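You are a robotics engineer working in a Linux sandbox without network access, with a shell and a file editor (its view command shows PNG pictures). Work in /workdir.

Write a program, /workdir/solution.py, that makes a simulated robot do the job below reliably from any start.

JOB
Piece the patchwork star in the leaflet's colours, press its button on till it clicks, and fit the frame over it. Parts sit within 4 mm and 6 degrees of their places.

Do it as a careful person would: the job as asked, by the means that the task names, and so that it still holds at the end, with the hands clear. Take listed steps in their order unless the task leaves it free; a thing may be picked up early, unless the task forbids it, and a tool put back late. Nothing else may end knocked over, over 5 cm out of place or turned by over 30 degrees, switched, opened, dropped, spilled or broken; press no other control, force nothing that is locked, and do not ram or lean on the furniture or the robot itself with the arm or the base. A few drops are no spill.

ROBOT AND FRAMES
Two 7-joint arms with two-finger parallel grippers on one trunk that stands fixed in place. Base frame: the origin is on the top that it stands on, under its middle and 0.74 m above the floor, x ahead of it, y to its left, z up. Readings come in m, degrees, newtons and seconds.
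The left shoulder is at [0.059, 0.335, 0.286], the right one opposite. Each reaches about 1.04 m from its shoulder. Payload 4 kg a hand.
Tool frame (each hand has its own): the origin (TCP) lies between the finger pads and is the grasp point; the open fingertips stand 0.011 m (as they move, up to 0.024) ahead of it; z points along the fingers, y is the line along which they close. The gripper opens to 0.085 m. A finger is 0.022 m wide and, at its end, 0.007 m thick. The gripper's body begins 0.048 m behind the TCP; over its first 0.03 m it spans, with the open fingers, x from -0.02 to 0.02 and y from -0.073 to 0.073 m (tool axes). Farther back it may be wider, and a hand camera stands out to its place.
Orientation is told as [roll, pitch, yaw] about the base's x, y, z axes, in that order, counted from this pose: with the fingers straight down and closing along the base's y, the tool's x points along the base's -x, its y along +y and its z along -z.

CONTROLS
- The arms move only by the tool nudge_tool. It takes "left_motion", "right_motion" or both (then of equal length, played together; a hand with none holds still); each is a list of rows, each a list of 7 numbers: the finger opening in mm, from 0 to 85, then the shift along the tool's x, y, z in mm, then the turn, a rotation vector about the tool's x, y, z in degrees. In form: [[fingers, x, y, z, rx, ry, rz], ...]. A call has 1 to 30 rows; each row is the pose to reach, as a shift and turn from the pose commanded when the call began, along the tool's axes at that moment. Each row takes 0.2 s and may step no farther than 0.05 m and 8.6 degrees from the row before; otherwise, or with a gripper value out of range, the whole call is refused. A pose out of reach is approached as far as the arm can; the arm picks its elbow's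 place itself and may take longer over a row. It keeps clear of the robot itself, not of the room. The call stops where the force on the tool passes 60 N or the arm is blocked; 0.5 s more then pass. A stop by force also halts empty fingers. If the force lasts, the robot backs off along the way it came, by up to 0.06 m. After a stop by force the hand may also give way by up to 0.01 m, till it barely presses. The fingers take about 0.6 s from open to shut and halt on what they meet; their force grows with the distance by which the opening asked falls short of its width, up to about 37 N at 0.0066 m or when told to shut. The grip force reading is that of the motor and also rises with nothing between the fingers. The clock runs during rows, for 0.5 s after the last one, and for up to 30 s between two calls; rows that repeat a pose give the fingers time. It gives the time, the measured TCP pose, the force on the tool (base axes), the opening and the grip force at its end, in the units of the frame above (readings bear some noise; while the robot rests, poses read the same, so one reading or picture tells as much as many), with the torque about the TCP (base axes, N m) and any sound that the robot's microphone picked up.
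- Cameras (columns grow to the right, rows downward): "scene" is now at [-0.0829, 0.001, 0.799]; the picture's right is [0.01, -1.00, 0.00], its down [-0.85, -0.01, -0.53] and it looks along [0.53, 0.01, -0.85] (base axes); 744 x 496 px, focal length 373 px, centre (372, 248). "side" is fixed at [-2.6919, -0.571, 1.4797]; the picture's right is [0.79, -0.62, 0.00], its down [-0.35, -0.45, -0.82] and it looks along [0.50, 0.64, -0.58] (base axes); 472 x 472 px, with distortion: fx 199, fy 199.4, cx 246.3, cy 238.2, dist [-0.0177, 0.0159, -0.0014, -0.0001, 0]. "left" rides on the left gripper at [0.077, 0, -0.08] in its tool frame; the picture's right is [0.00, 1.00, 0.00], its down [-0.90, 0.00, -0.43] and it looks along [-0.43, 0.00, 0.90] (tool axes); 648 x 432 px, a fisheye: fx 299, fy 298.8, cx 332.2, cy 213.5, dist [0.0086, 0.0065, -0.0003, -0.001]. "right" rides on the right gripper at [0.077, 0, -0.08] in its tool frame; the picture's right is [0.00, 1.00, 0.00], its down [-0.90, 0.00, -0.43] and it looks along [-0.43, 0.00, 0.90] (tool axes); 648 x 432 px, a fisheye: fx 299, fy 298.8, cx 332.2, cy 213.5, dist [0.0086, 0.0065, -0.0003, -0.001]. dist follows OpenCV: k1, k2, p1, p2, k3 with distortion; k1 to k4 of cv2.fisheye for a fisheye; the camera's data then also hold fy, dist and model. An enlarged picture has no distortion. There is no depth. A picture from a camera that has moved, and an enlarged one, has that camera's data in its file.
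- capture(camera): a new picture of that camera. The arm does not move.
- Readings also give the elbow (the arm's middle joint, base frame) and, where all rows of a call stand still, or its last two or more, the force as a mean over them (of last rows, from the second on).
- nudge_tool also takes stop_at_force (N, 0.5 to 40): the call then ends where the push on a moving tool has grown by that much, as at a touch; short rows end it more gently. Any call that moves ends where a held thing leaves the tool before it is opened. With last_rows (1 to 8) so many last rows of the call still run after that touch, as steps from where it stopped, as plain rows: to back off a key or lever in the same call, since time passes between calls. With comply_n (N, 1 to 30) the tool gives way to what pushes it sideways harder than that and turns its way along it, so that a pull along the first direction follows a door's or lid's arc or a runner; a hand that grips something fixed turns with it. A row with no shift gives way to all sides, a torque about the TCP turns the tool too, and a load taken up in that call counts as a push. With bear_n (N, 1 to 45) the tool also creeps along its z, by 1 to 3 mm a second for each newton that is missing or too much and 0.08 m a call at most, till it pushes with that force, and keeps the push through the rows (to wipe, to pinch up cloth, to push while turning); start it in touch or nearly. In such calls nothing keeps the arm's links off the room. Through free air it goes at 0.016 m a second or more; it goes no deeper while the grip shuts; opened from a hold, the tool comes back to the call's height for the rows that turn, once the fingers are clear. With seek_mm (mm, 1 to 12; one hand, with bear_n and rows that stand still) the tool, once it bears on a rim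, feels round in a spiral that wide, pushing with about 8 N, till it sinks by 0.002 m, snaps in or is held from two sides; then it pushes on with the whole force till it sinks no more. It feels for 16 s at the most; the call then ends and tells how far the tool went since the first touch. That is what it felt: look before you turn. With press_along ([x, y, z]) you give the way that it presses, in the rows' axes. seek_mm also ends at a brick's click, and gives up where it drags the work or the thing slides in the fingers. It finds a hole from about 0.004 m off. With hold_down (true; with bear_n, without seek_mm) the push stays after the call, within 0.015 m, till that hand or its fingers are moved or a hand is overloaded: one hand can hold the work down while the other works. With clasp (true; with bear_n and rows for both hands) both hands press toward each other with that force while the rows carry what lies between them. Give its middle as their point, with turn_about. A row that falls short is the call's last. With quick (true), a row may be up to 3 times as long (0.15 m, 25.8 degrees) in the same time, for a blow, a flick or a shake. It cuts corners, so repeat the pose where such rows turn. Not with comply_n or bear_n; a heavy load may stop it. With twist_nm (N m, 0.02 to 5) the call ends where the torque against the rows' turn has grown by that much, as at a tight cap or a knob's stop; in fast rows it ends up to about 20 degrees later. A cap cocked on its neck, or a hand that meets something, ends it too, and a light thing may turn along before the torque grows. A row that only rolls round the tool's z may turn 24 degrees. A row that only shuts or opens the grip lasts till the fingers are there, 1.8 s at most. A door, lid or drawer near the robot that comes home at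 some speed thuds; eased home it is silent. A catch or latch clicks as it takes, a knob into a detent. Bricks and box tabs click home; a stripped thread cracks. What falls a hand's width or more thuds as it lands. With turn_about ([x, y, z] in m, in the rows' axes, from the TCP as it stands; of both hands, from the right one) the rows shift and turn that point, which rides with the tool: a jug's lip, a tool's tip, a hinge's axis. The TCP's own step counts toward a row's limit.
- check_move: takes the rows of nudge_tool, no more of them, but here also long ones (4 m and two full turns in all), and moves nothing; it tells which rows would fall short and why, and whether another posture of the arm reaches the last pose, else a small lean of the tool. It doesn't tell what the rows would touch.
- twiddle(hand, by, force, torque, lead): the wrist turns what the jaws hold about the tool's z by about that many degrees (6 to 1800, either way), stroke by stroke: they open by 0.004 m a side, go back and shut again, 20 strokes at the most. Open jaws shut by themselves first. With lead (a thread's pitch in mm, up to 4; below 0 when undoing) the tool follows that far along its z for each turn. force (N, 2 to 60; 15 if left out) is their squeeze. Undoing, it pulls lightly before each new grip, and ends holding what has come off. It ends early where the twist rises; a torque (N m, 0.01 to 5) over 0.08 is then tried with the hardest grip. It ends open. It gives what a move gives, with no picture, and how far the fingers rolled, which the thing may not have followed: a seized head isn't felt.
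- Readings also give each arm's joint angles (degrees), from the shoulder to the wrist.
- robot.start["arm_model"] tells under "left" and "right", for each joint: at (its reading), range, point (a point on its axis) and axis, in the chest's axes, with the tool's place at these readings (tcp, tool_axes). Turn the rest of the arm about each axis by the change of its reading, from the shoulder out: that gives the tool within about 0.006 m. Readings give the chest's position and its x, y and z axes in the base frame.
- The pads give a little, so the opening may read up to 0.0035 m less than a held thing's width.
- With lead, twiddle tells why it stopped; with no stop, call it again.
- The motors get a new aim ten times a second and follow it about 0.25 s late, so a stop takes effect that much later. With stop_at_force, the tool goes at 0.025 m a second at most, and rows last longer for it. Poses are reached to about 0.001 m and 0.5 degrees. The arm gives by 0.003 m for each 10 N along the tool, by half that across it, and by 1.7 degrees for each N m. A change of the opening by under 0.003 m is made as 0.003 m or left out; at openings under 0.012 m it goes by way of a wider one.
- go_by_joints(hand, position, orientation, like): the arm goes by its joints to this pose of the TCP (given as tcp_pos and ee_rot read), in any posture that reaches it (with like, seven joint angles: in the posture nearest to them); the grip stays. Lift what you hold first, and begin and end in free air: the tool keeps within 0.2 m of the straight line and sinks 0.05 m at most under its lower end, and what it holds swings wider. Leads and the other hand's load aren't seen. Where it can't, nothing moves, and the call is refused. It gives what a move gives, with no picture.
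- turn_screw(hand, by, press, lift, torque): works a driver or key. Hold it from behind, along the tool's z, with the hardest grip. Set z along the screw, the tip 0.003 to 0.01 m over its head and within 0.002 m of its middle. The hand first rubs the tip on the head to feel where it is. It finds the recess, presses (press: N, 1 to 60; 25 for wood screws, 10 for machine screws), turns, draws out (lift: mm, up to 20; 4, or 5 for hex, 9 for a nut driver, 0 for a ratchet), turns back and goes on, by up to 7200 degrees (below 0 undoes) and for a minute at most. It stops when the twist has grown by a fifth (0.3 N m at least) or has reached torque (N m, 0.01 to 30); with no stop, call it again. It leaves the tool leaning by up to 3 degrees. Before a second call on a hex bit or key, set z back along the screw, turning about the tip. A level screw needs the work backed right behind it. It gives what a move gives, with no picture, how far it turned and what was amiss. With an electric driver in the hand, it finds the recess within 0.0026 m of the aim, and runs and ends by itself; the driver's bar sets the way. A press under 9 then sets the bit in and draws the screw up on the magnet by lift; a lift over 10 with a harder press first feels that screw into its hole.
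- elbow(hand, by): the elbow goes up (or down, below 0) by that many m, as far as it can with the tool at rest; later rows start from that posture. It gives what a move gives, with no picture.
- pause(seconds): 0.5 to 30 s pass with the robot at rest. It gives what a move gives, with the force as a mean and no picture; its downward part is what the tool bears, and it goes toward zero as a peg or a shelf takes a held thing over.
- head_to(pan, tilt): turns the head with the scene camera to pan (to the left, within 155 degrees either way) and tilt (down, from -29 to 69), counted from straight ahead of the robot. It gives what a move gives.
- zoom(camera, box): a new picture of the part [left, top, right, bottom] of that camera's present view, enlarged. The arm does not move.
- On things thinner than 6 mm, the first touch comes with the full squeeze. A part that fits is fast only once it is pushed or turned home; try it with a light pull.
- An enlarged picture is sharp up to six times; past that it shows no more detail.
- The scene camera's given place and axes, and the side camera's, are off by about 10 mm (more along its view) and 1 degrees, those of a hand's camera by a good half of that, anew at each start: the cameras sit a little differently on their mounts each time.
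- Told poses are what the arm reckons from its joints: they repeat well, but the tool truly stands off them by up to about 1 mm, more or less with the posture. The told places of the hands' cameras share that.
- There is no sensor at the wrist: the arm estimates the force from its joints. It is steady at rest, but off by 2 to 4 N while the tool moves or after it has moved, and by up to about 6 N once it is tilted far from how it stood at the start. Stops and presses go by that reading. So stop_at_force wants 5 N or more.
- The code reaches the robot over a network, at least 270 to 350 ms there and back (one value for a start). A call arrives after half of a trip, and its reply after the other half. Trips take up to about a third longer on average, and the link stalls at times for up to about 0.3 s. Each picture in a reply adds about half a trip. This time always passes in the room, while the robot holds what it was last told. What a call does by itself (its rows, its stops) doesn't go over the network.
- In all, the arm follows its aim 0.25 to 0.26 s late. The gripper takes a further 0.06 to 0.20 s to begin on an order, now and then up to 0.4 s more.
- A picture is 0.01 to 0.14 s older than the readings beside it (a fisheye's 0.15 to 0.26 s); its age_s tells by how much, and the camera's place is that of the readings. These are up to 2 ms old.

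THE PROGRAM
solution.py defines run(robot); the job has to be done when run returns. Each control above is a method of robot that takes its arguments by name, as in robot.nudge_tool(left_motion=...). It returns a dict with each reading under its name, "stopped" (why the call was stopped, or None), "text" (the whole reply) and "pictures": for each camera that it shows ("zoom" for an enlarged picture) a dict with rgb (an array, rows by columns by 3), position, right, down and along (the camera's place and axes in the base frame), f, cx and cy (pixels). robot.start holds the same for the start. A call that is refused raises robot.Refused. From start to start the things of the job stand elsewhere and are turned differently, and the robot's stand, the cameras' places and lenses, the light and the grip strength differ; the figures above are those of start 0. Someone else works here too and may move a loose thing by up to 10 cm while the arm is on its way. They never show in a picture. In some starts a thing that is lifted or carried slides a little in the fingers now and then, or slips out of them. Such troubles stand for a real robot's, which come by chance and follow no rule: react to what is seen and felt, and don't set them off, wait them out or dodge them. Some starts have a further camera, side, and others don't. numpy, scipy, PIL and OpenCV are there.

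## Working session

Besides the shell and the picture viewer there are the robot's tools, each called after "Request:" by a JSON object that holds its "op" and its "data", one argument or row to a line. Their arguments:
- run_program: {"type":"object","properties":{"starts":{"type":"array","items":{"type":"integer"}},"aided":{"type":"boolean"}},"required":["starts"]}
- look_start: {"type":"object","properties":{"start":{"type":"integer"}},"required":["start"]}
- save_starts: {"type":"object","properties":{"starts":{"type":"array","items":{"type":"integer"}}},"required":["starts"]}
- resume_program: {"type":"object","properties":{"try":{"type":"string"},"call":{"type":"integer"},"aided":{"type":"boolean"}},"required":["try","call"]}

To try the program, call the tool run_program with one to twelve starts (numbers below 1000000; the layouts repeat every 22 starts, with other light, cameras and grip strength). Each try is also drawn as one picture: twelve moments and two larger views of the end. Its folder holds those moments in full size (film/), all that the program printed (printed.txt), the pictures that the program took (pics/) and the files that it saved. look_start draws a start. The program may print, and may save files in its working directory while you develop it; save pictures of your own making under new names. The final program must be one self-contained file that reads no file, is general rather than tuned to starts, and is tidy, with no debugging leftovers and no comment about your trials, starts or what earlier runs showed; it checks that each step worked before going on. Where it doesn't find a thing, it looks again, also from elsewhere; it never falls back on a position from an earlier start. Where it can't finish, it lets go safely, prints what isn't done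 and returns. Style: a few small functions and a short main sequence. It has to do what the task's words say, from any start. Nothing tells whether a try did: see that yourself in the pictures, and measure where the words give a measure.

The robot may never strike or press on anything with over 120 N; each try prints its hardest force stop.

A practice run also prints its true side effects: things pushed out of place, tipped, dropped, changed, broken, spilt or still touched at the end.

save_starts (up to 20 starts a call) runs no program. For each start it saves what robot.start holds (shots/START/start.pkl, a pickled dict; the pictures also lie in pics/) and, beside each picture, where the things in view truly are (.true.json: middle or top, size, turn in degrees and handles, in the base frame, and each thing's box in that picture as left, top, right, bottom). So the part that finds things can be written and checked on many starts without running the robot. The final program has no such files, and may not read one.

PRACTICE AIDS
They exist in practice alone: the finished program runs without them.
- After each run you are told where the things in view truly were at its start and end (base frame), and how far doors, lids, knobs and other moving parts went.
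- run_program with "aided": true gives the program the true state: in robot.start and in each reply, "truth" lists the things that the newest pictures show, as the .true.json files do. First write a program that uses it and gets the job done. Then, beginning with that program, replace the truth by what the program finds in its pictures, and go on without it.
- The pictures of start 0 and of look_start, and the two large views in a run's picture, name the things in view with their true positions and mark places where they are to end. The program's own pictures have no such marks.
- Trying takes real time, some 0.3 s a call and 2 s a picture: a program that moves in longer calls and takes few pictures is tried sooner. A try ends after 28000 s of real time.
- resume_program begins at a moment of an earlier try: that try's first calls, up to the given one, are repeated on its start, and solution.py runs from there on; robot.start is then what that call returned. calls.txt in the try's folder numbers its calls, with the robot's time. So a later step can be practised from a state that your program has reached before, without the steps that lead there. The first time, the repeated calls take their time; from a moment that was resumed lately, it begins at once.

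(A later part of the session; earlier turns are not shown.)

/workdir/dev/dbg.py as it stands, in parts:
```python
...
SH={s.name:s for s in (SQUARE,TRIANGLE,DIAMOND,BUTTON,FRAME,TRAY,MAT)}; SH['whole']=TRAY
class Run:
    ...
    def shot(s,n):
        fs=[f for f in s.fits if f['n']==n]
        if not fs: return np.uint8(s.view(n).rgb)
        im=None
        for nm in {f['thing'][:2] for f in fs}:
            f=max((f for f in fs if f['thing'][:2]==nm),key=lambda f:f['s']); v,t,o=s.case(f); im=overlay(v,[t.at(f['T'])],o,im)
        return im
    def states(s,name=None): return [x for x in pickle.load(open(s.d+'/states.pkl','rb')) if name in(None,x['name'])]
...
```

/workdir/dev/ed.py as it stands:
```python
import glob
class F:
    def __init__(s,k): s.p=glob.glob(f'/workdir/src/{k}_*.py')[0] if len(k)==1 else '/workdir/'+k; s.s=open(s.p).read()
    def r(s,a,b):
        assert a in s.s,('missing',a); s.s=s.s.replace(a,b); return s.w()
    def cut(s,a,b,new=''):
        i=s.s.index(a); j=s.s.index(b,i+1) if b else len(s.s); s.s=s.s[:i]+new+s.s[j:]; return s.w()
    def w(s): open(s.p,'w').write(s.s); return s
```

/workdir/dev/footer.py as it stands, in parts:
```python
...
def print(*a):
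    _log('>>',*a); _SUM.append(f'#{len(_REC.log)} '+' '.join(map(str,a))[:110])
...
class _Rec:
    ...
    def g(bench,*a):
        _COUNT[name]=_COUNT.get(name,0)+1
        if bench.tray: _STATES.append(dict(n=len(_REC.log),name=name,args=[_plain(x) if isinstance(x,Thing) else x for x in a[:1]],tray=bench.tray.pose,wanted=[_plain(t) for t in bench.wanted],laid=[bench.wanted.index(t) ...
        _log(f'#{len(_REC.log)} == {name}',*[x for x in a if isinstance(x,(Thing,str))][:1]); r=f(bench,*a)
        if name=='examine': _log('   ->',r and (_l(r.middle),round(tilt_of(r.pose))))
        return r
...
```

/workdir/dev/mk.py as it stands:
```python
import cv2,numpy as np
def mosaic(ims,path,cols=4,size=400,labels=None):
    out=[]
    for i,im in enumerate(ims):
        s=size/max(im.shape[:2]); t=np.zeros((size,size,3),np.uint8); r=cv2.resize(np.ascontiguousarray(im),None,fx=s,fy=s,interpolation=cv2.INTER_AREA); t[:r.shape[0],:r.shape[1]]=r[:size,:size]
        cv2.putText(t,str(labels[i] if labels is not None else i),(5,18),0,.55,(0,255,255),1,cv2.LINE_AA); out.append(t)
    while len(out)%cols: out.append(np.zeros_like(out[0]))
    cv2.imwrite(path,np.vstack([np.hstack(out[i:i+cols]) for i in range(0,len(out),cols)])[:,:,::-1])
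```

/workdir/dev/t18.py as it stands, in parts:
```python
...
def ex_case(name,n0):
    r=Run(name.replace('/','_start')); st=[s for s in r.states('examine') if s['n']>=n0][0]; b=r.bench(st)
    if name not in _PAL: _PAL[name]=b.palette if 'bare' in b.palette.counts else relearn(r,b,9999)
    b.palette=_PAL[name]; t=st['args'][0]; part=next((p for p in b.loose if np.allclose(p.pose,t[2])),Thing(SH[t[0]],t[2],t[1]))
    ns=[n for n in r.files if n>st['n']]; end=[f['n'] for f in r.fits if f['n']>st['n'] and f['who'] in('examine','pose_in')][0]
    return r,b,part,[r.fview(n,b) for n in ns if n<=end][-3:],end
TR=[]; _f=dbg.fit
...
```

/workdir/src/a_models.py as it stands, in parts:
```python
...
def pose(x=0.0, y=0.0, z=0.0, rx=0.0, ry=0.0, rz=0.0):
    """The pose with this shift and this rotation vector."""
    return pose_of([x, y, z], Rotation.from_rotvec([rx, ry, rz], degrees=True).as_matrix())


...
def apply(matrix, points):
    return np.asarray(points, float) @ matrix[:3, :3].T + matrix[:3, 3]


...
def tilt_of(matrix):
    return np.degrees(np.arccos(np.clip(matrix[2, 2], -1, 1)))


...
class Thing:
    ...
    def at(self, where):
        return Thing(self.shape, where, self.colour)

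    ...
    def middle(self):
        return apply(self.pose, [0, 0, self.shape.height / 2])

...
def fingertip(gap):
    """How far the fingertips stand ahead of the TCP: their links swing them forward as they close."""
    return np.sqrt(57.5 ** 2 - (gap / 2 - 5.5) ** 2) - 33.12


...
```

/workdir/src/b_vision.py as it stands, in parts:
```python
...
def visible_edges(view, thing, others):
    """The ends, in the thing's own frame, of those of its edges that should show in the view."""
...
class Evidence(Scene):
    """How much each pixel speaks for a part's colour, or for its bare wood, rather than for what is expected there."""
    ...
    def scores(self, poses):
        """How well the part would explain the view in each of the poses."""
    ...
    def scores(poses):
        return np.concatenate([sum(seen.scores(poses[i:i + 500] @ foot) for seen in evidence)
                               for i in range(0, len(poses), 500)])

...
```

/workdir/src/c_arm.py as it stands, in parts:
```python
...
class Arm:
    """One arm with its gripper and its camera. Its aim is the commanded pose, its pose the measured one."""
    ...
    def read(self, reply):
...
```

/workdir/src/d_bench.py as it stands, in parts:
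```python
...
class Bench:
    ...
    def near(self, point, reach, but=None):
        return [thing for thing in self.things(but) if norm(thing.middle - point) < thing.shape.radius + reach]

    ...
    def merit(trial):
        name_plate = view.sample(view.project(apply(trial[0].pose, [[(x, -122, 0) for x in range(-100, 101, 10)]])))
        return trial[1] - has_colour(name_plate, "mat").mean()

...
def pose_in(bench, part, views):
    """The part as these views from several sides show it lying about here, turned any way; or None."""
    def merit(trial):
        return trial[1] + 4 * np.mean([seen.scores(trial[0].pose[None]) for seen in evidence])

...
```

View /workdir/tmp/m.png

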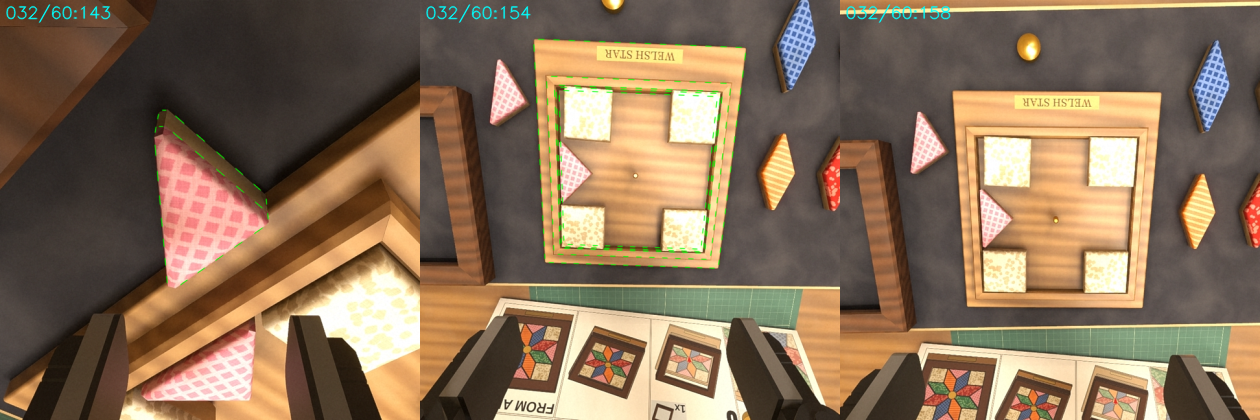

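```bash
cd /workdir; cat > dev/t25.py <<'E'
from t18 import *
from t18 import _f
ims=[]
for nm,n in (('032/61',58),('032/61',66),('032/61',95)):
    r,b,part,vs,end=ex_case(nm,n); known=b.near(part.middle,part.shape.radius+100,part); ev=[Evidence(v,[b.mat,*known],part,b.palette) for v in vs]
    for e in ev[::2]: ims+=[np.uint8(e.rgb)]+[np.uint8(np.dstack([np.clip(-m,0,1),np.clip(m,0,1),0*m])*255) for m in e.maps]
    T=pose(447,118,45.6,rz=-46)@pose(ry=90)@pose(z=-10); t,s=_f(vs,part.at(T),(2,2,2,3,3,3),known)
    print(end,part.middle,t.middle,round(s,2),[4*e.scores(t.pose[None]) for e in ev],[len(visible_edges(v,t,known)) for v in vs])
mosaic(ims[:12],'/workdir/tmp/m.png',6,200,['']*12)
E
./py t25.py
```

```text
66 [430.52 113.15  30.44] [447.21 118.49  45.83] 0.45 [array([-0.03]), array([0.11]), array([0.31])] [34, 34, 29]
73 [462.28 152.09  30.44] [447.15 117.62  44.23] 0.46 [array([0.03]), array([-0.02]), array([0.3])] [31, 28, 26]
105 [437.86 113.36  30.44] [446.72 118.14  45.96] 0.48 [array([-0.06]), array([0.07]), array([0.35])] [34, 32, 29]
```

View /workdir/tmp/m.png

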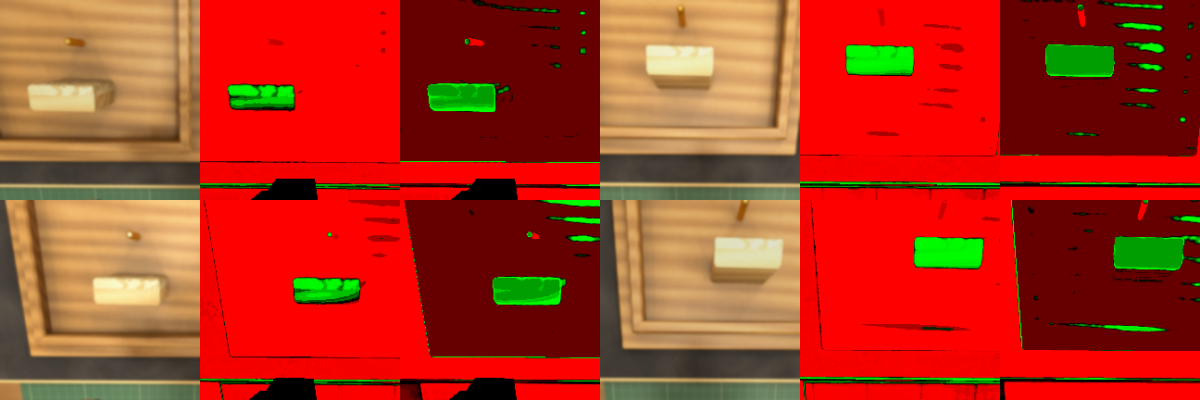

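```bash
cd /workdir/dev && python3 - <<'E'
from ed import F
F('b').r('''        return (facing * values).mean(1) * (self''','''        lit = np.clip(axes[:, :, 2] @ normals.T + 0.3, 0.3, 1)  # colours tell little in the shade
        return (facing * lit * values).mean(1) * (self''')
E
cat > t26.py <<'E'
# replays all examine calls; prints support, evidence and the distance to the result of the run
from t18 import *
EV=[]; _E=dbg.Evidence
def mkE(*a): EV.append(_E(*a)); return EV[-1]
dbg.Evidence=mkE
for r in sum((runs(p) for p in sys.argv[1:]),[]):
    for st in r.states('examine'):
        _,b,part,vs,end=ex_case(r.name.replace('_start','/'),st['n']); TR.clear(); EV.clear(); f=pose_in(b,part,vs)
        old=max((x for x in r.fits if x['n']==end and x['who']=='pose_in'),key=lambda x:x['s'])
        ev=lambda t:4*np.mean([e.scores(t.pose[None]) for e in EV]); g,s=max(TR,key=lambda x:x[1]+ev(x[0]))
        print(r.name[:3],r.name[9:],end,part.colour,round(old['s'],2),round(tilt_of(old['T'])),'|',round(s,2),round(ev(g),2),round(norm(g.middle-part.at(old['T']).middle)),round(g.middle[2]),round(tilt_of((f or g).pose)),'ok' if f else 'None',flush=True)
E
cd ..; (./py t26.py '030*' '032_start6[15]' > tmp/ra.txt 2>&1 &) ; ./py t26.py '031*' '032_start5*' '032_start6[0248]' > tmp/rb.txt 2>&1; sleep 20; wc -l tmp/r[ab].txt
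```

```text
Still running in the background as job /tmp/bash_jobs.1000/ecc235a47ec5 (pid 9946).
```

```bash
cd /workdir; for i in $(seq 50); do [ -f /tmp/bash_jobs.1000/ecc235a47ec5/rc ] && break; sleep 10; done; wc -l tmp/r[ab].txt; cat tmp/r[ab].txt | awk '{d=$6-$12; if(d<0)d=-d; if($13=="None"||$8+$9<0.74||(d>15&&$4!="cream")||$10>5) print}'
```

```text
  103 tmp/ra.txt
  120 tmp/rb.txt
  223 total
030 50 592 brass 0.6 174 | 0.62 0.86 0 14 0 ok
030 51 502 orange 0.0 84 | 0.49 -0.09 26 22 139 None
030 51 534 orange 0.0 131 | 0.0 0.03 7 17 101 None
030 51 580 orange 0.85 177 | 0.84 0.04 3 8 135 None
030 51 619 orange 0.32 86 | 0.47 -0.0 20 41 98 None
030 63 229 orange 0.11 167 | 0.11 0.15 5 12 165 None
030 63 268 orange 0.0 150 | 0.12 0.13 16 11 167 None
030 63 275 orange 0.25 128 | 0.41 -0.09 50 20 172 None
030 63 314 orange 0.24 104 | 0.32 -0.02 105 46 135 None
030 63 346 orange 0.31 173 | 0.28 0.01 30 -13 126 None
030 63 353 orange 0.12 161 | 0.1 0.16 4 11 164 None
030 63 378 orange 0.29 166 | 0.27 -0.03 11 19 173 None
030 63 385 orange 0.29 133 | 0.31 0.01 17 -9 125 None
032 61 66 cream 0.38 96 | 0.46 0.3 13 46 89 ok
032 61 73 cream 0.39 91 | 0.49 0.28 15 44 90 ok
032 61 80 cream 0.44 90 | 0.5 0.24 28 45 90 ok
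032 61 112 cream 0.39 92 | 0.46 0.29 13 45 89 ok
032 61 119 cream 0.27 109 | 0.32 -0.05 24 -27 85 None
032 61 151 cream 0.29 87 | 0.26 -0.01 26 -28 86 None
032 61 158 cream 0.47 94 | 0.37 -0.01 25 31 98 None
032 61 190 cream 0.51 120 | 0.48 0.24 15 67 147 None
032 61 197 cream 0.28 87 | 0.25 -0.01 18 -25 89 None
032 61 222 cream 0.4 96 | 0.49 0.29 13 45 90 ok
032 61 236 cream 0.0 177 | 0.45 0.08 21 24 174 None
032 65 313 pink 0.63 177 | 0.62 0.73 1 30 0 ok
032 65 612 brass 0.52 23 | 0.35 0.0 3 3 15 None
032 65 619 brass 0.37 70 | 0.13 -0.03 85 14 23 None
031 55 240 cream 0.5 151 | 0.72 0.84 12 41 29 ok
031 55 251 cream 0.48 153 | 0.73 0.92 12 41 29 ok
031 55 260 cream 0.48 174 | 0.67 0.91 16 41 29 ok
032 53 680 red 0.65 171 | 0.67 0.7 2 31 0 ok
032 64 350 pink 0.56 1 | 0.55 0.71 8 31 0 ok
032 64 457 pink 0.46 179 | 0.5 0.56 16 19 179 ok
032 64 483 pink 0.64 180 | 0.64 0.67 0 19 0 ok
032 64 492 pink 0.43 18 | 0.6 0.68 3 19 0 ok
```

```bash
cd /workdir/dev && python3 -c "
from ed import F
F('d').r('support < 0.44 or merit(trials[-1]) < max(0.65, support + 0.1)','support < 0.4 or merit(trials[-1]) < max(0.65, support + 0.15)')"; cd ..; cat > dev/t27.py <<'E'
# all picks of parts that do not lie flat: grip and result
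from dbg import *
for r in runs('03*'):
    for st in r.states('bring'):
        t=st['args'][0]; part=Thing(SH[t[0]],t[2],t[1])
        if tilt_of(part.pose)<1 or t[0] not in sys.argv[1:]: continue
        n=next((n for n in range(st['n']+1,min(st['n']+22,len(r.L)-1)) if r.L[n][1].get('stop_at_force')==10),None)
        if not n: continue
        side='left' if 'left_motion' in r.L[n][1] else 'right'; a=Arm.__new__(Arm); a.side=side; a.clicked=False; a.read(r.L[n][2]); g0=a.gap
        w=r.L[n+1][1][side+'_motion'][0][0]+8; H=inv(part.pose)@a.pose; tip=apply(H,[0,0,fingertip(w)]); a.read(r.L[n+1][2])
        print(r.name[1:3],r.name[9:],n,t[0][:3],'tilt',round(tilt_of(part.pose)),'z',round(part.middle[2]),'hold',round(tilt_of(H)),'tipz',round(tip[2]),'w',round(w),round(g0-w),'ok' if abs(a.gap-w)<2.5 else f'MISS {a.gap:.0f}')
E
./py t27.py triangle | awk '$13!=20' | sort -k6 -n | cut -c1-70
```

```text
31 56 397 tri tilt 20 z 20 hold 172 tipz 12 w 34 16 ok
31 56 324 tri tilt 27 z 21 hold 180 tipz 12 w 34 16 ok
31 57 268 tri tilt 32 z 43 hold 172 tipz 12 w 34 16 ok
32 53 220 tri tilt 37 z 23 hold 156 tipz 12 w 34 6 ok
31 57 222 tri tilt 38 z 35 hold 180 tipz 12 w 34 16 ok
32 53 186 tri tilt 38 z 24 hold 132 tipz 11 w 34 16 MISS 25
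30 48 313 tri tilt 88 z 38 hold 90 tipz 9 w 20 6 ok
32 65 260 tri tilt 89 z 26 hold 90 tipz 10 w 20 6 ok
30 50 217 tri tilt 90 z 33 hold 90 tipz 10 w 20 16 ok
32 58 224 tri tilt 90 z 33 hold 90 tipz 11 w 20 16 ok
32 58 282 tri tilt 90 z 31 hold 90 tipz 11 w 20 6 ok
32 60 222 tri tilt 90 z 38 hold 90 tipz 10 w 20 6 ok
30 49 238 tri tilt 146 z 23 hold 20 tipz 5 w 34 16 MISS 26
31 56 247 tri tilt 177 z 17 hold 20 tipz 6 w 34 6 ok
30 49 295 tri tilt 178 z 18 hold 4 tipz 8 w 34 7 ok
32 62 254 tri tilt 178 z 19 hold 4 tipz 8 w 34 16 ok
30 52 238 tri tilt 179 z 31 hold 12 tipz 5 w 34 17 MISS 26
30 52 238 tri tilt 179 z 32 hold 11 tipz 5 w 34 17 MISS 26
30 52 270 tri tilt 179 z 30 hold 12 tipz 8 w 34 16 ok
31 51 236 tri tilt 179 z 20 hold 4 tipz 8 w 34 16 ok
31 52 245 tri tilt 179 z 19 hold 4 tipz 8 w 34 16 ok
32 62 200 tri tilt 179 z 28 hold 4 tipz 8 w 34 6 ok
32 65 172 tri tilt 179 z 19 hold 4 tipz 8 w 34 6 ok
30 49 295 tri tilt 180 z 19 hold 3 tipz 9 w 34 7 ok
32 65 172 tri tilt 180 z 19 hold 4 tipz 8 w 34 6 ok
```

```bash
cd /workdir; for a in "313 316" "371 374" "426 429"; do ./show 032/64 $a | cut -c1-135; done; ./show 032/64 295 500 | grep -e "->" -e "== [stu][lun]" -e Trouble | grep -v survey | cut -c1-60 | paste -sd' '; ./py - <<'E'
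from dbg import *
r=Run('032_start64'); print([max(n for n in r.files if n<k) for k in (316,374,429)])
ns=[max(n for n in r.files if n<k) for k in (316,374,429)]
mosaic([r.shot(n) for n in ns],'/workdir/tmp/m.png',3,400,list(map(str,ns)))
E
```

```text
#313 fit measure pink triangle s=0.62 [435.4 44.4 21.5] yaw -146.7 tilt 0.0 d [-0.3 0.4 0.0 0.0 0.0 0.0]
#314 t629.0 l n2 g50 [435.4 44.4 79.4] [0.2 0.1 123.3] F [0.9 0.6 0.9] gap 50.5 OFF [-0.0 0.0 -0.3][-0.2 0.1 -0.0]
#315 t631.0 l n6 g50 [435.3 44.2 59.7] [0.2 0.2 123.3] F [0.2 0.3 1.3] gap 50.5 OFF [-0.1 -0.2 0.0][-0.3 0.1 -0.0]
#316 t632.6 l n2 g26 [436.2 43.5 63.4] [-0.1 0.1 123.3] F [0.8 0.2 5.3] gap 26.7 OFF [0.8 -0.9 3.7][-0.0 -0.1 -0.0]
>> Trouble: the fingers have missed the pink triangle
#316 == let_go
#371 fit measure pink triangle s=0.69 [436.8 43.9 21.3] yaw -147.0 tilt 0.0 d [-0.3 0.8 0.0 0.0 0.0 -2.0]
#372 t769.5 r n2 g50 [436.8 45.0 81.6] [0.2 0.2 -56.9] F [1.1 0.6 1.3] gap 50.5 OFF [-0.0 1.1 2.1][0.3 -0.1 0.1]
#373 t771.8 r n7 g50 [436.6 44.1 60.6] [0.1 0.2 -56.9] F [0.8 -0.7 2.3] gap 49.9 OFF [-0.2 0.2 1.1][0.2 0.0 0.1]
#374 t773.2 r n2 g26 [436.7 44.7 63.1] [0.2 0.2 -56.8] F [1.1 0.5 3.5] gap 27.3 OFF [-0.1 0.8 3.6][0.3 -0.1 0.2]
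>> Trouble: the fingers have missed the pink triangle
#374 == let_go
#426 fit measure pink triangle s=0.62 [438.1 44.1 21.3] yaw -146.6 tilt 0.0 d [-0.3 0.4 0.0 0.0 0.0 0.0]
#427 t906.1 r n2 g50 [438.4 44.7 79.8] [0.2 -0.2 123.5] F [0.5 -0.6 1.2] gap 49.9 OFF [0.3 0.6 0.3][0.1 0.3 0.1]
#428 t908.3 r n7 g50 [438.1 43.9 59.8] [0.2 -0.1 123.5] F [1.5 0.8 1.9] gap 49.9 OFF [0.0 -0.2 0.3][-0.0 0.2 0.1]
#429 t910.6 r n2 g26 [438.2 44.7 64.3] [-0.5 0.1 123.5] F [0.7 -0.1 0.5] gap 26.1 stopped in row 2 (right hand): the held thing left th
>> Trouble: the fingers have missed the pink triangle
#429 == let_go
   -> ('[355.9 -30.4 19.2]', 179) >> Trouble: the fingers have missed the pink triangle    -> ('[436.8 43.9 31.3]', 0)    -> ('[355.9 -30.5 20.0]', 179) >> Trouble: the fingers have missed the pink triangle    -> ('[437.6 44.2 31.3]', 0)    -> ('[355.8 -30.7 19.4]', 179) >> Trouble: the fingers have missed the pink triangle    -> ('[363.6 -28.9 19.1]', 179)    -> ('[355.8 -30.5 19.7]', 180) #470 == unhem pink triangle #470 == slide pink triangle    -> ('[338.6 -33.2 19.3]', 0)    -> None >> Trouble: the pink triangle is not where it should be
[313, 371, 426]
```

View /workdir/tmp/m.png

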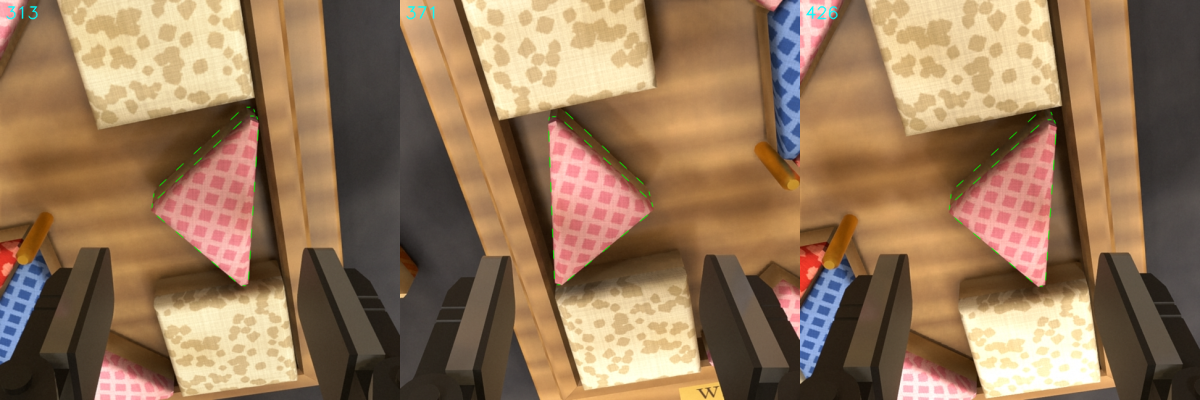

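```bash
cd /workdir; wc -l src/*.py; cat src/f_job.py
```

```text
  257 src/a_models.py
  340 src/b_vision.py
  167 src/c_arm.py
  288 src/d_bench.py
  136 src/e_plan.py
  260 src/f_job.py
 1448 total


# ---------------------------------------------------------------- handling

def pick(bench, part, grip):
    arm, tool = grip.arm, part.pose @ grip.tool
    arm.go(backed(tool, 20), opening=grip.opening)
    stopped = arm.move(tool, stride=4, stop_at_force=10) or arm.move(opening=grip.width - 8)
    if stopped or abs(arm.gap - grip.width) > 2.5:
        bench.doubts.append(part.middle)
        arm.failures.append(tool)
        raise Trouble(f"the fingers have missed the {part}")
    bench.loose.remove(part)
    bench.load = part.at(inv(grip.tool))


def haul(bench, *goals, **options):
    """Moves the loaded hand, and checks that the load is still in it."""
    stopped = bench.arm.move(*goals, **options)
    if not bench.arm.holds:
        part, bench.load = bench.load, None
        raise Trouble(f"the {part} has slipped out")
    return stopped


def carry(bench, goal):
    """Brings the load over the goal; higher up if it has to be righted on the way."""
    extra, ends = min(tilt_of(bench.in_hand().pose), 45), (backed(bench.arm.aim, 10), goal @ inv(bench.load.pose))
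    start, end = (raised(over(bench, tool), extra) for tool in ends)
    if haul(bench, higher(start, bench.arm.aim), end, stride=30):
        bench.arm.failures.append(end)
        raise Trouble(f"the {bench.load} has not arrived")


def lower(bench, goal):
    """Lowers the load toward the goal for as far as the fingers have room; tells how far it stopped short."""
    arm, tool = bench.arm, goal @ inv(bench.load.pose)
    lift = min(headroom(bench, tool, arm.gap), 15)
    haul(bench, raised(over(bench, tool), -8))
    stopped = haul(bench, raised(tool, lift), stride=3, stop_at_force=18)
    return arm.pose[2, 3] - tool[2, 3] - lift if stopped else 0.0


def release(bench):
    """Opens the fingers a little and lifts them clear; what they held is loose again."""
    if bench.load:
        bench.loose.append(bench.in_hand())
    arm, bench.load = bench.arm, None
    arm.move(opening=arm.gap + 8)
    clear = backed(drawn_off(arm.aim), 30)
    arm.move(drawn_off(arm.aim), clear, higher(clear, over(bench, clear)), stride=16)


def spare_place(bench):
    """A free pose on the mat for the load."""
    grip = Grip(bench.arm, inv(bench.load.pose), bench.arm.gap, OPEN, 0)
    move = move_aside(bench, bench.in_hand(), [grip])
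    if not move:
        raise Trouble(f"there is no room for the {bench.load}")
    return move[1]


def turn_over(bench):
    """Passes an upside-down load tip to tip to the other hand, and tells where that one can put it."""
    giver, taker, part, width = bench.arm, bench.other(bench.arm), bench.load, bench.arm.gap
    twist, spacing = (45, -5) if part.shape is BUTTON else (-45, 4)  # on the thin button the fingers mesh crosswise
    giver.face(45, fingertip(width))
    taker.face(twist, fingertip(width) + spacing + 40)
    taker.go(opening=width + 16)
    taker.move(taker.aim @ pose(z=40), stride=4, stop_at_force=10)
    taker.move(opening=width - 8)
    if abs(taker.gap - width) < 2.5:
        bench.arm, bench.load = taker, part.at(inv(taker.pose) @ bench.in_hand().pose)
    empty = bench.other(bench.arm)
    empty.move(opening=width + 16)
    empty.move(empty.aim @ pose(z=-60))
    giver.park(180 + 45)
    taker.park(180 + twist)
    return spare_place(bench)


def put_down(bench, goal):
    """Carries the load to the goal, lets go of it there and sees how it lies."""
    carry(bench, goal)
    if apart(goal, bench.tray.pose) < 100:
        place = inv(bench.tray.pose) @ goal
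        measure_load(bench)
        if bench.load.shape is not FRAME:
            measure_tray(bench)
        goal = bench.tray.pose @ place
    if lower(bench, goal) > 5:
        raise Trouble(f"the {bench.load} does not go down")
    release(bench)
    part = bench.loose[-1]
    part.pose = goal if tilt_of(goal) < 1 else pose(*goal[:2, 3], bench.level)
    if part.shape is FRAME or tilt_of(goal) > 1:
        bench.overlook(part.middle, 220 + part.shape.radius)
    measure(bench, part)


def fingers_on(bench, part):
    """Brings an arm's shut fingers over the part, and tells the tool pose at which they touch its top."""
    def cost(option):
        arm, tool = option
        return arm.wariness(tool), arm is not bench.arm, tilt_of(tool) < 170, abs(arm.winding(tool) - arm.wound())

    top = part.middle + [0, 0, 100 - 100 * part.meets(part.middle + [0, 0, 100], [part.middle])[0]]
    tools = [tool_pose(top, yaw, lean) @ pose(z=-fingertip(0)) for yaw in range(0, 360, 30) for lean in (0, 24, -24)]
    options = [(arm, tool) for arm, tool in product(bench.arms, tools)
               if arm.strain(tool) < 0.97 and has_room(bench, raised(tool, 4), [0], part)]
    if not options:
        raise Trouble(f"the fingers cannot get at the {part}")
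    arm, tool = min(options, key=cost)
    bench.use(arm)
    arm.go(over(bench, tool), opening=0)
    arm.go(raised(tool, 8))
    return tool


def slide(bench, part, goal):
    """Slides a part to the goal under the fingertips, and sees where it has got to."""
    start = fingers_on(bench, part)
    end = goal @ inv(part.pose) @ start
    bench.arm.move(raised(start, -3), raised(end, -3), stride=2)
    bench.arm.go(over(bench, end))
    bench.arm.go(opening=60)
    measure(bench, part)


def unhem(bench, part):
    """Slides a part that the fingers cannot get at to where they can, or else a little toward where it has room."""
    def shifted(distance, angle):
        return part.at(pose(*distance * direction(angle)) @ part.pose)

    def room(distance, angle):
        return bench.clearance(shifted(distance, angle).surface()[::2] + [0, 0, 3], part)

    if part.shape is FRAME:
        raise Trouble(f"the fingers cannot get at the {part}")
    for distance, angle in product((10, 20, 35, 60, 90), range(0, 360, 15)):
        free = all(room(reach, angle) > -1 for reach in range(5, distance + 1, 5))
        if free and any(grips_on(bench, shifted(distance, angle), part)):
            return slide(bench, part, shifted(distance, angle).pose)
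    angle = max(range(0, 360, 15), key=lambda angle: room(12, angle) + bench.doubt(part.middle) * bench.random.normal(0, 2))
    bench.doubts.append(part.middle)
    slide(bench, part, shifted(12, angle).pose)


def bring(bench, part, goals):
    """Takes a loose part to one of the goals, or on its way there."""
    for look in range(4):
        move = plan(bench, part, goals)
        if not move:
            return unhem(bench, part)
        grip, goal = move
        hover = over(bench, backed(part.pose @ grip.tool, 20))
        if look and apart(hover, grip.arm.aim) < 10 and norm(turn_of(inv(hover) @ grip.arm.aim)) < 12:
            pick(bench, part, grip)
            return put_down(bench, turn_over(bench) if goal is None else goal)
        bench.use(grip.arm)
        grip.arm.go(hover, opening=grip.opening)
        if tilt_of(part.pose) < 1:
            measure(bench, part)
    raise Trouble(f"the {part} does not lie still")


def press(bench, button):
    """Presses on the button, harder and harder, till it is heard to click."""
    tool = fingers_on(bench, button)
    for depth in range(6, 43, 3):
        if bench.arm.move(raised(tool, -depth), stride=2) or bench.arm.clicked or bench.arm.force[2] > 50:
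            break
    bench.arm.go(over(bench, tool))
    if not any(arm.clicked for arm in bench.arms):
        raise Trouble("the button has not clicked")


# ---------------------------------------------------------------- the job

def install(bench, place):
    """Works on the nearest fitting part till it sits in the place."""
    nudges = 0
    for _ in range(8):
        there = bench.in_tray(place)
        part = min((part for part in bench.loose if part.colour == place.colour),
                   key=lambda part: (part.middle[2] < bench.level + 13, apart(part.pose, there.pose)))
        strays = [other for other in bench.loose if other is not part and other.distance(there.surface()).min() < -2]
        misfit = part.misfit(there)
        if strays:
            bring(bench, strays[0], [])
        elif misfit > (12 if place.colour in FABRICS else 7):
            bring(bench, part, there.alike())
        elif place.colour in FABRICS and misfit > (2 if nudges < 2 else TOLERANCE):
            slide(bench, part, min(there.alike(), key=lambda goal: norm(goal - part.pose)))
            measure_tray(bench)
            nudges += 1
        else:
            if place.shape is BUTTON:
                part.pose = there.pose
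                press(bench, part)
            bench.loose.remove(part)
            return bench.laid.append(place)
    raise Trouble(f"the {place} will not sit in its place")


def check_patches(bench):
    """Looks whether the laid patches still sit in their places, and sees to those that do not seem to."""
    view = bench.overlook(bench.tray.middle, 260).look(bench.tray.middle, 140)
    bench.tray = fit([view], bench.tray, (4, 4, 0, 0, 0, 2), bench.things(bench.tray))[0]
    for place in [part for part in bench.laid if part.colour in FABRICS]:
        there, others = bench.in_tray(place), bench.near(bench.tray.middle, 130, place)
        covered = view.sees(there.outline(place.shape.height + 1, 4), others).mean() < 0.75
        found = there if covered else level_fit(bench, view, [there], others)
        if not found or found.misfit(there) > TOLERANCE - 0.7:
            bench.laid.remove(place)
            bench.loose.append(found or there)
            bench.overlook(there.middle, 210)
            measure(bench, bench.loose[-1])
            measure_tray(bench)
            install(bench, place)


def let_go(bench):
    """Sets down on the mat what the working hand still holds, and lifts the hand clear."""
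    with suppress(Trouble):
        if bench.load and bench.arm.holds:
            goal = spare_place(bench)
            bench.doubts.append(goal[:3, 3])
            carry(bench, goal)
            lower(bench, goal)
    if bench.wanted:
        release(bench)


def piece_together(bench):
    """Finds out where everything is, then does what is left of the job."""
    bench.park()
    find_tray(bench)
    bench.wanted = bench.wanted or read_leaflet(bench)
    survey(bench)
    check_patches(bench)
    for place in bench.missing():
        install(bench, place)
        if place.colour in FABRICS and not any(part.colour in FABRICS for part in bench.missing()):
            check_patches(bench)


def run(robot):
    bench, setbacks = Bench(robot), []
    while setbacks.count(len(bench.laid)) < 6:
        try:
            piece_together(bench)
            break
        except (Trouble, robot.Refused) as trouble:
            print("Trouble:", trouble)
            setbacks.append(len(bench.laid))
            let_go(bench)
    bench.park()
    if bench.missing() or not bench.wanted:
        print("Not done:", ", ".join(map(str, bench.missing())) or "the whole job")
```

```bash
cd /workdir; cat src/e_plan.py; cat mk.sh
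```

```text
# ---------------------------------------------------------------- planning

# shape: its width between the pads, and poses at its middle whose y axis is a closing line
SIDES = {SQUARE: (49.2, [pose(z=10, rz=turn) for turn in range(0, 360, 90)]),
         TRIANGLE: (34.3, [pose(z=10, rz=turn) for turn in (90, 270)]),
         DIAMOND: (34.5, [pose(z=10, rz=turn) for turn in (22.5, 157.5, 202.5, 337.5)]),
         BUTTON: (23.9, [pose(z=5.5, rz=turn) for turn in range(0, 360, 30)]),
         FRAME: (27.6, [pose(rz=turn) @ pose(0, 96.2, 25, rz=flip) for turn in range(0, 360, 90) for flip in (0, 180)])}
DEPTHS = {BUTTON: (3, 0.5), FRAME: (3.5,)}  # how far the fingertips may pass that middle, where not as on a patch


@dataclass
class Grip:
    arm: Arm
    tool: np.ndarray  # in the part's frame
    width: float
    opening: float
    cost: float


def over(bench, tool):
    """The tool pose raised so far that the hand and its load pass over everything on the mat."""
    lowest = apply(tool, hand_points(40))[:, 2].min() - 12
    if bench.load:
        lowest = bench.load.at(tool @ bench.load.pose).surface()[:, 2].min()
    tops = [thing.surface()[:, 2].max() for thing in bench.things(bench.tray)]
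    return raised(tool, max([*tops, bench.tray.middle[2] + PIN_TOP]) + 11 - lowest)


def backed(tool, distance):
    """The tool pose drawn back as steeply upward as the pads allow."""
    way = np.array([0, 0, 1]) - tool[2, 1] * tool[:3, 1]
    return pose(*distance * way / norm(way)) @ tool


def drawn_off(tool):
    """A tool pose that leans far, drawn back on the level: thus the upper finger lays a tipped part down."""
    return pose(*-40 * tool[:2, 2]) @ tool if tilt_of(tool) < 140 else tool


def has_room(bench, tool, gaps, but=None):
    """Whether the hand keeps off the mat, the things on it and what stands behind it."""
    hand = apply(tool, np.vstack([hand_points(gap) for gap in gaps]))
    _, behind, above = apply(inv(bench.tray.pose), hand).T
    return above.min() > 1 - TRAY_FLOOR and (behind - above).max() < 185 and bench.clearance(hand, but) > 0.7


def headroom(bench, tool, width, but=None):
    """How far above the tool pose the fingers first have room to open."""
    lifts = np.arange(0.5, 14, 0.5)
    return next((lift for lift in lifts if has_room(bench, raised(tool, lift), (width, width + 8), but)), np.inf)


def holds_on(part):
    """Tool poses, in the part's frame, that hold it by its sides or faces from above: (pose, width, cost)."""
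    shape, upright = part.shape, tilt_of(part.pose) < 20
    lines = [(line, SIDES[shape][0], DEPTHS.get(shape, (-2, -5))) for line in SIDES[shape][1]]
    lines += [(pose(z=shape.height / 2, rx=turn), shape.height, (4, -3, -10)) for turn in (90, -90)]
    for (line, width, depths), lean in product(lines, range(-176, 180, 8)):
        ahead, aside, down = (part.pose @ line @ tool_pose([0, 0, 0], 0, lean))[2, :3]
        if down < (-0.84 if upright else -0.45) and abs(aside) < 0.72:
            for rank, depth in enumerate(depths):
                tool = line @ tool_pose([0, 0, 0], 0, lean) @ pose(z=depth - fingertip(width))
                if not 50 < tilt_of(tool) < 80:
                    yield tool, width, 0.3 * (rank + abs(ahead)) + max(0, -0.5 * ahead) + 0.7 * norm(tool[:2, 2])


def grips_on(bench, part, but):
    """The holds on a part for which the hand has room and which an arm reaches."""
    for hold, width, cost in holds_on(part):
        tool = part.pose @ hold
        margin = next((margin for margin in (16, 6) if has_room(bench, tool, (width, width + margin), but)), None)
        for arm in bench.arms if margin else []:
            strain = max(arm.strain(tool), arm.strain(raised(tool, 50)), 0.8)
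            extra = abs(arm.winding(tool) - arm.wound()) / 3000 + 0.3 * (arm is not bench.arm) + 0.15 * (margin < 16)
            if strain < 1:
                yield Grip(arm, hold, width, width + margin, cost + strain + extra + arm.wariness(tool))


def free_spots(bench, part):
    """Points on the mat with room for this part: the roomiest, and of those the nearest to the tray."""
    def crowding(point):
        room = min(bench.clearance([point], part), 25 + np.min([436, 176] - abs(apply(inv(bench.mat.pose), point)[:2])))
        return norm(point - bench.tray.middle) / 30 - min(room, 150 if part.shape is FRAME else 70)

    spots = []
    for point in sorted(apply(bench.mat.pose, np.mgrid[-390:391:15, -135:136:15, 6:7].reshape(3, -1).T), key=crowding):
        if all(norm(point - other) > 40 for other in spots):
            spots.append(point)
    return spots[:12]


def resting_poses(bench, part, hold, spots):
    """Poses at the spots in which a part that is held thus can be let go: upright, or tipped so as to fall upright."""
    axis = np.cross(hold[:3, 2], [0, 1e-6, -1])
    tipped = pose(0, 0, 0, *axis / norm(axis) * max(132 - tilt_of(hold), 0))
    height = bench.level - part.at(tipped).surface()[:, 2].min()
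    return [pose(*point[:2], height, rz=turn) @ tipped for point in spots for turn in range(0, 360, 45)]


def best_move(bench, part, options):
    """The easiest of these pairs of a grip and a goal that can be carried out, or None."""
    def cost(option):
        grip, goal = option
        arm, tool = grip.arm, goal @ grip.tool
        strain = max(arm.strain(tool), arm.strain(raised(tool, 45 + min(tilt_of(goal), 45))), 0.8)
        roll = abs(arm.winding(tool) - arm.winding(part.pose @ grip.tool))
        extra = arm.wariness(tool) + roll / 1500 + apart(goal, bench.tray.pose) / 600
        return grip.cost + strain + extra if strain < 1 else np.inf

    costs = np.array([cost(option) for option in options])
    for grip, goal in (options[i] for i in np.argsort(costs) if costs[i] < np.inf):
        in_tray, tools = apart(goal, bench.tray.pose) < 100, (goal @ grip.tool, drawn_off(goal @ grip.tool))
        if in_tray or bench.clearance(part.at(goal).surface(), part) > 5:
            if all(headroom(bench, tool, grip.width, part) < (14 if in_tray else 8) for tool in tools):
                return grip, goal
    return None


def move_aside(bench, part, grips):
    """The easiest way to put the part on a free spot with one of these grips, or None."""
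    spots = free_spots(bench, part)
    return best_move(bench, part, [(grip, goal) for grip in grips for goal in resting_poses(bench, part, grip.tool, spots)])


def plan(bench, part, goals):
    """The best grip on the part with one of the goals, or else with a free spot on the mat. None if it is hemmed in.

    A grip from its underside comes without a goal, as the part has to be turned over first.
    """
    grips = sorted(grips_on(bench, part, part), key=lambda grip: grip.cost)
    move = best_move(bench, part, [(grip, goal) for grip in grips if tilt_of(grip.tool) > 145 for goal in goals])
    move = move or move_aside(bench, part, [grip for grip in grips if tilt_of(grip.tool) > 80][:20])
    return move or next(((grip, None) for grip in grips if tilt_of(grip.tool) < 50), None)
#!/bin/bash
# usage: mk.sh [extra files]; builds the dev solution.py (with recorder). "mk.sh clean" builds the final one.
cd /workdir
if [ "$1" = clean ]; then cat src/[a-z]_*.py > solution.py; else cat src/[a-z]_*.py "$@" dev/armmodel.py dev/footer.py > solution.py; fi
python3 -c "import solution" && wc -l solution.py
```

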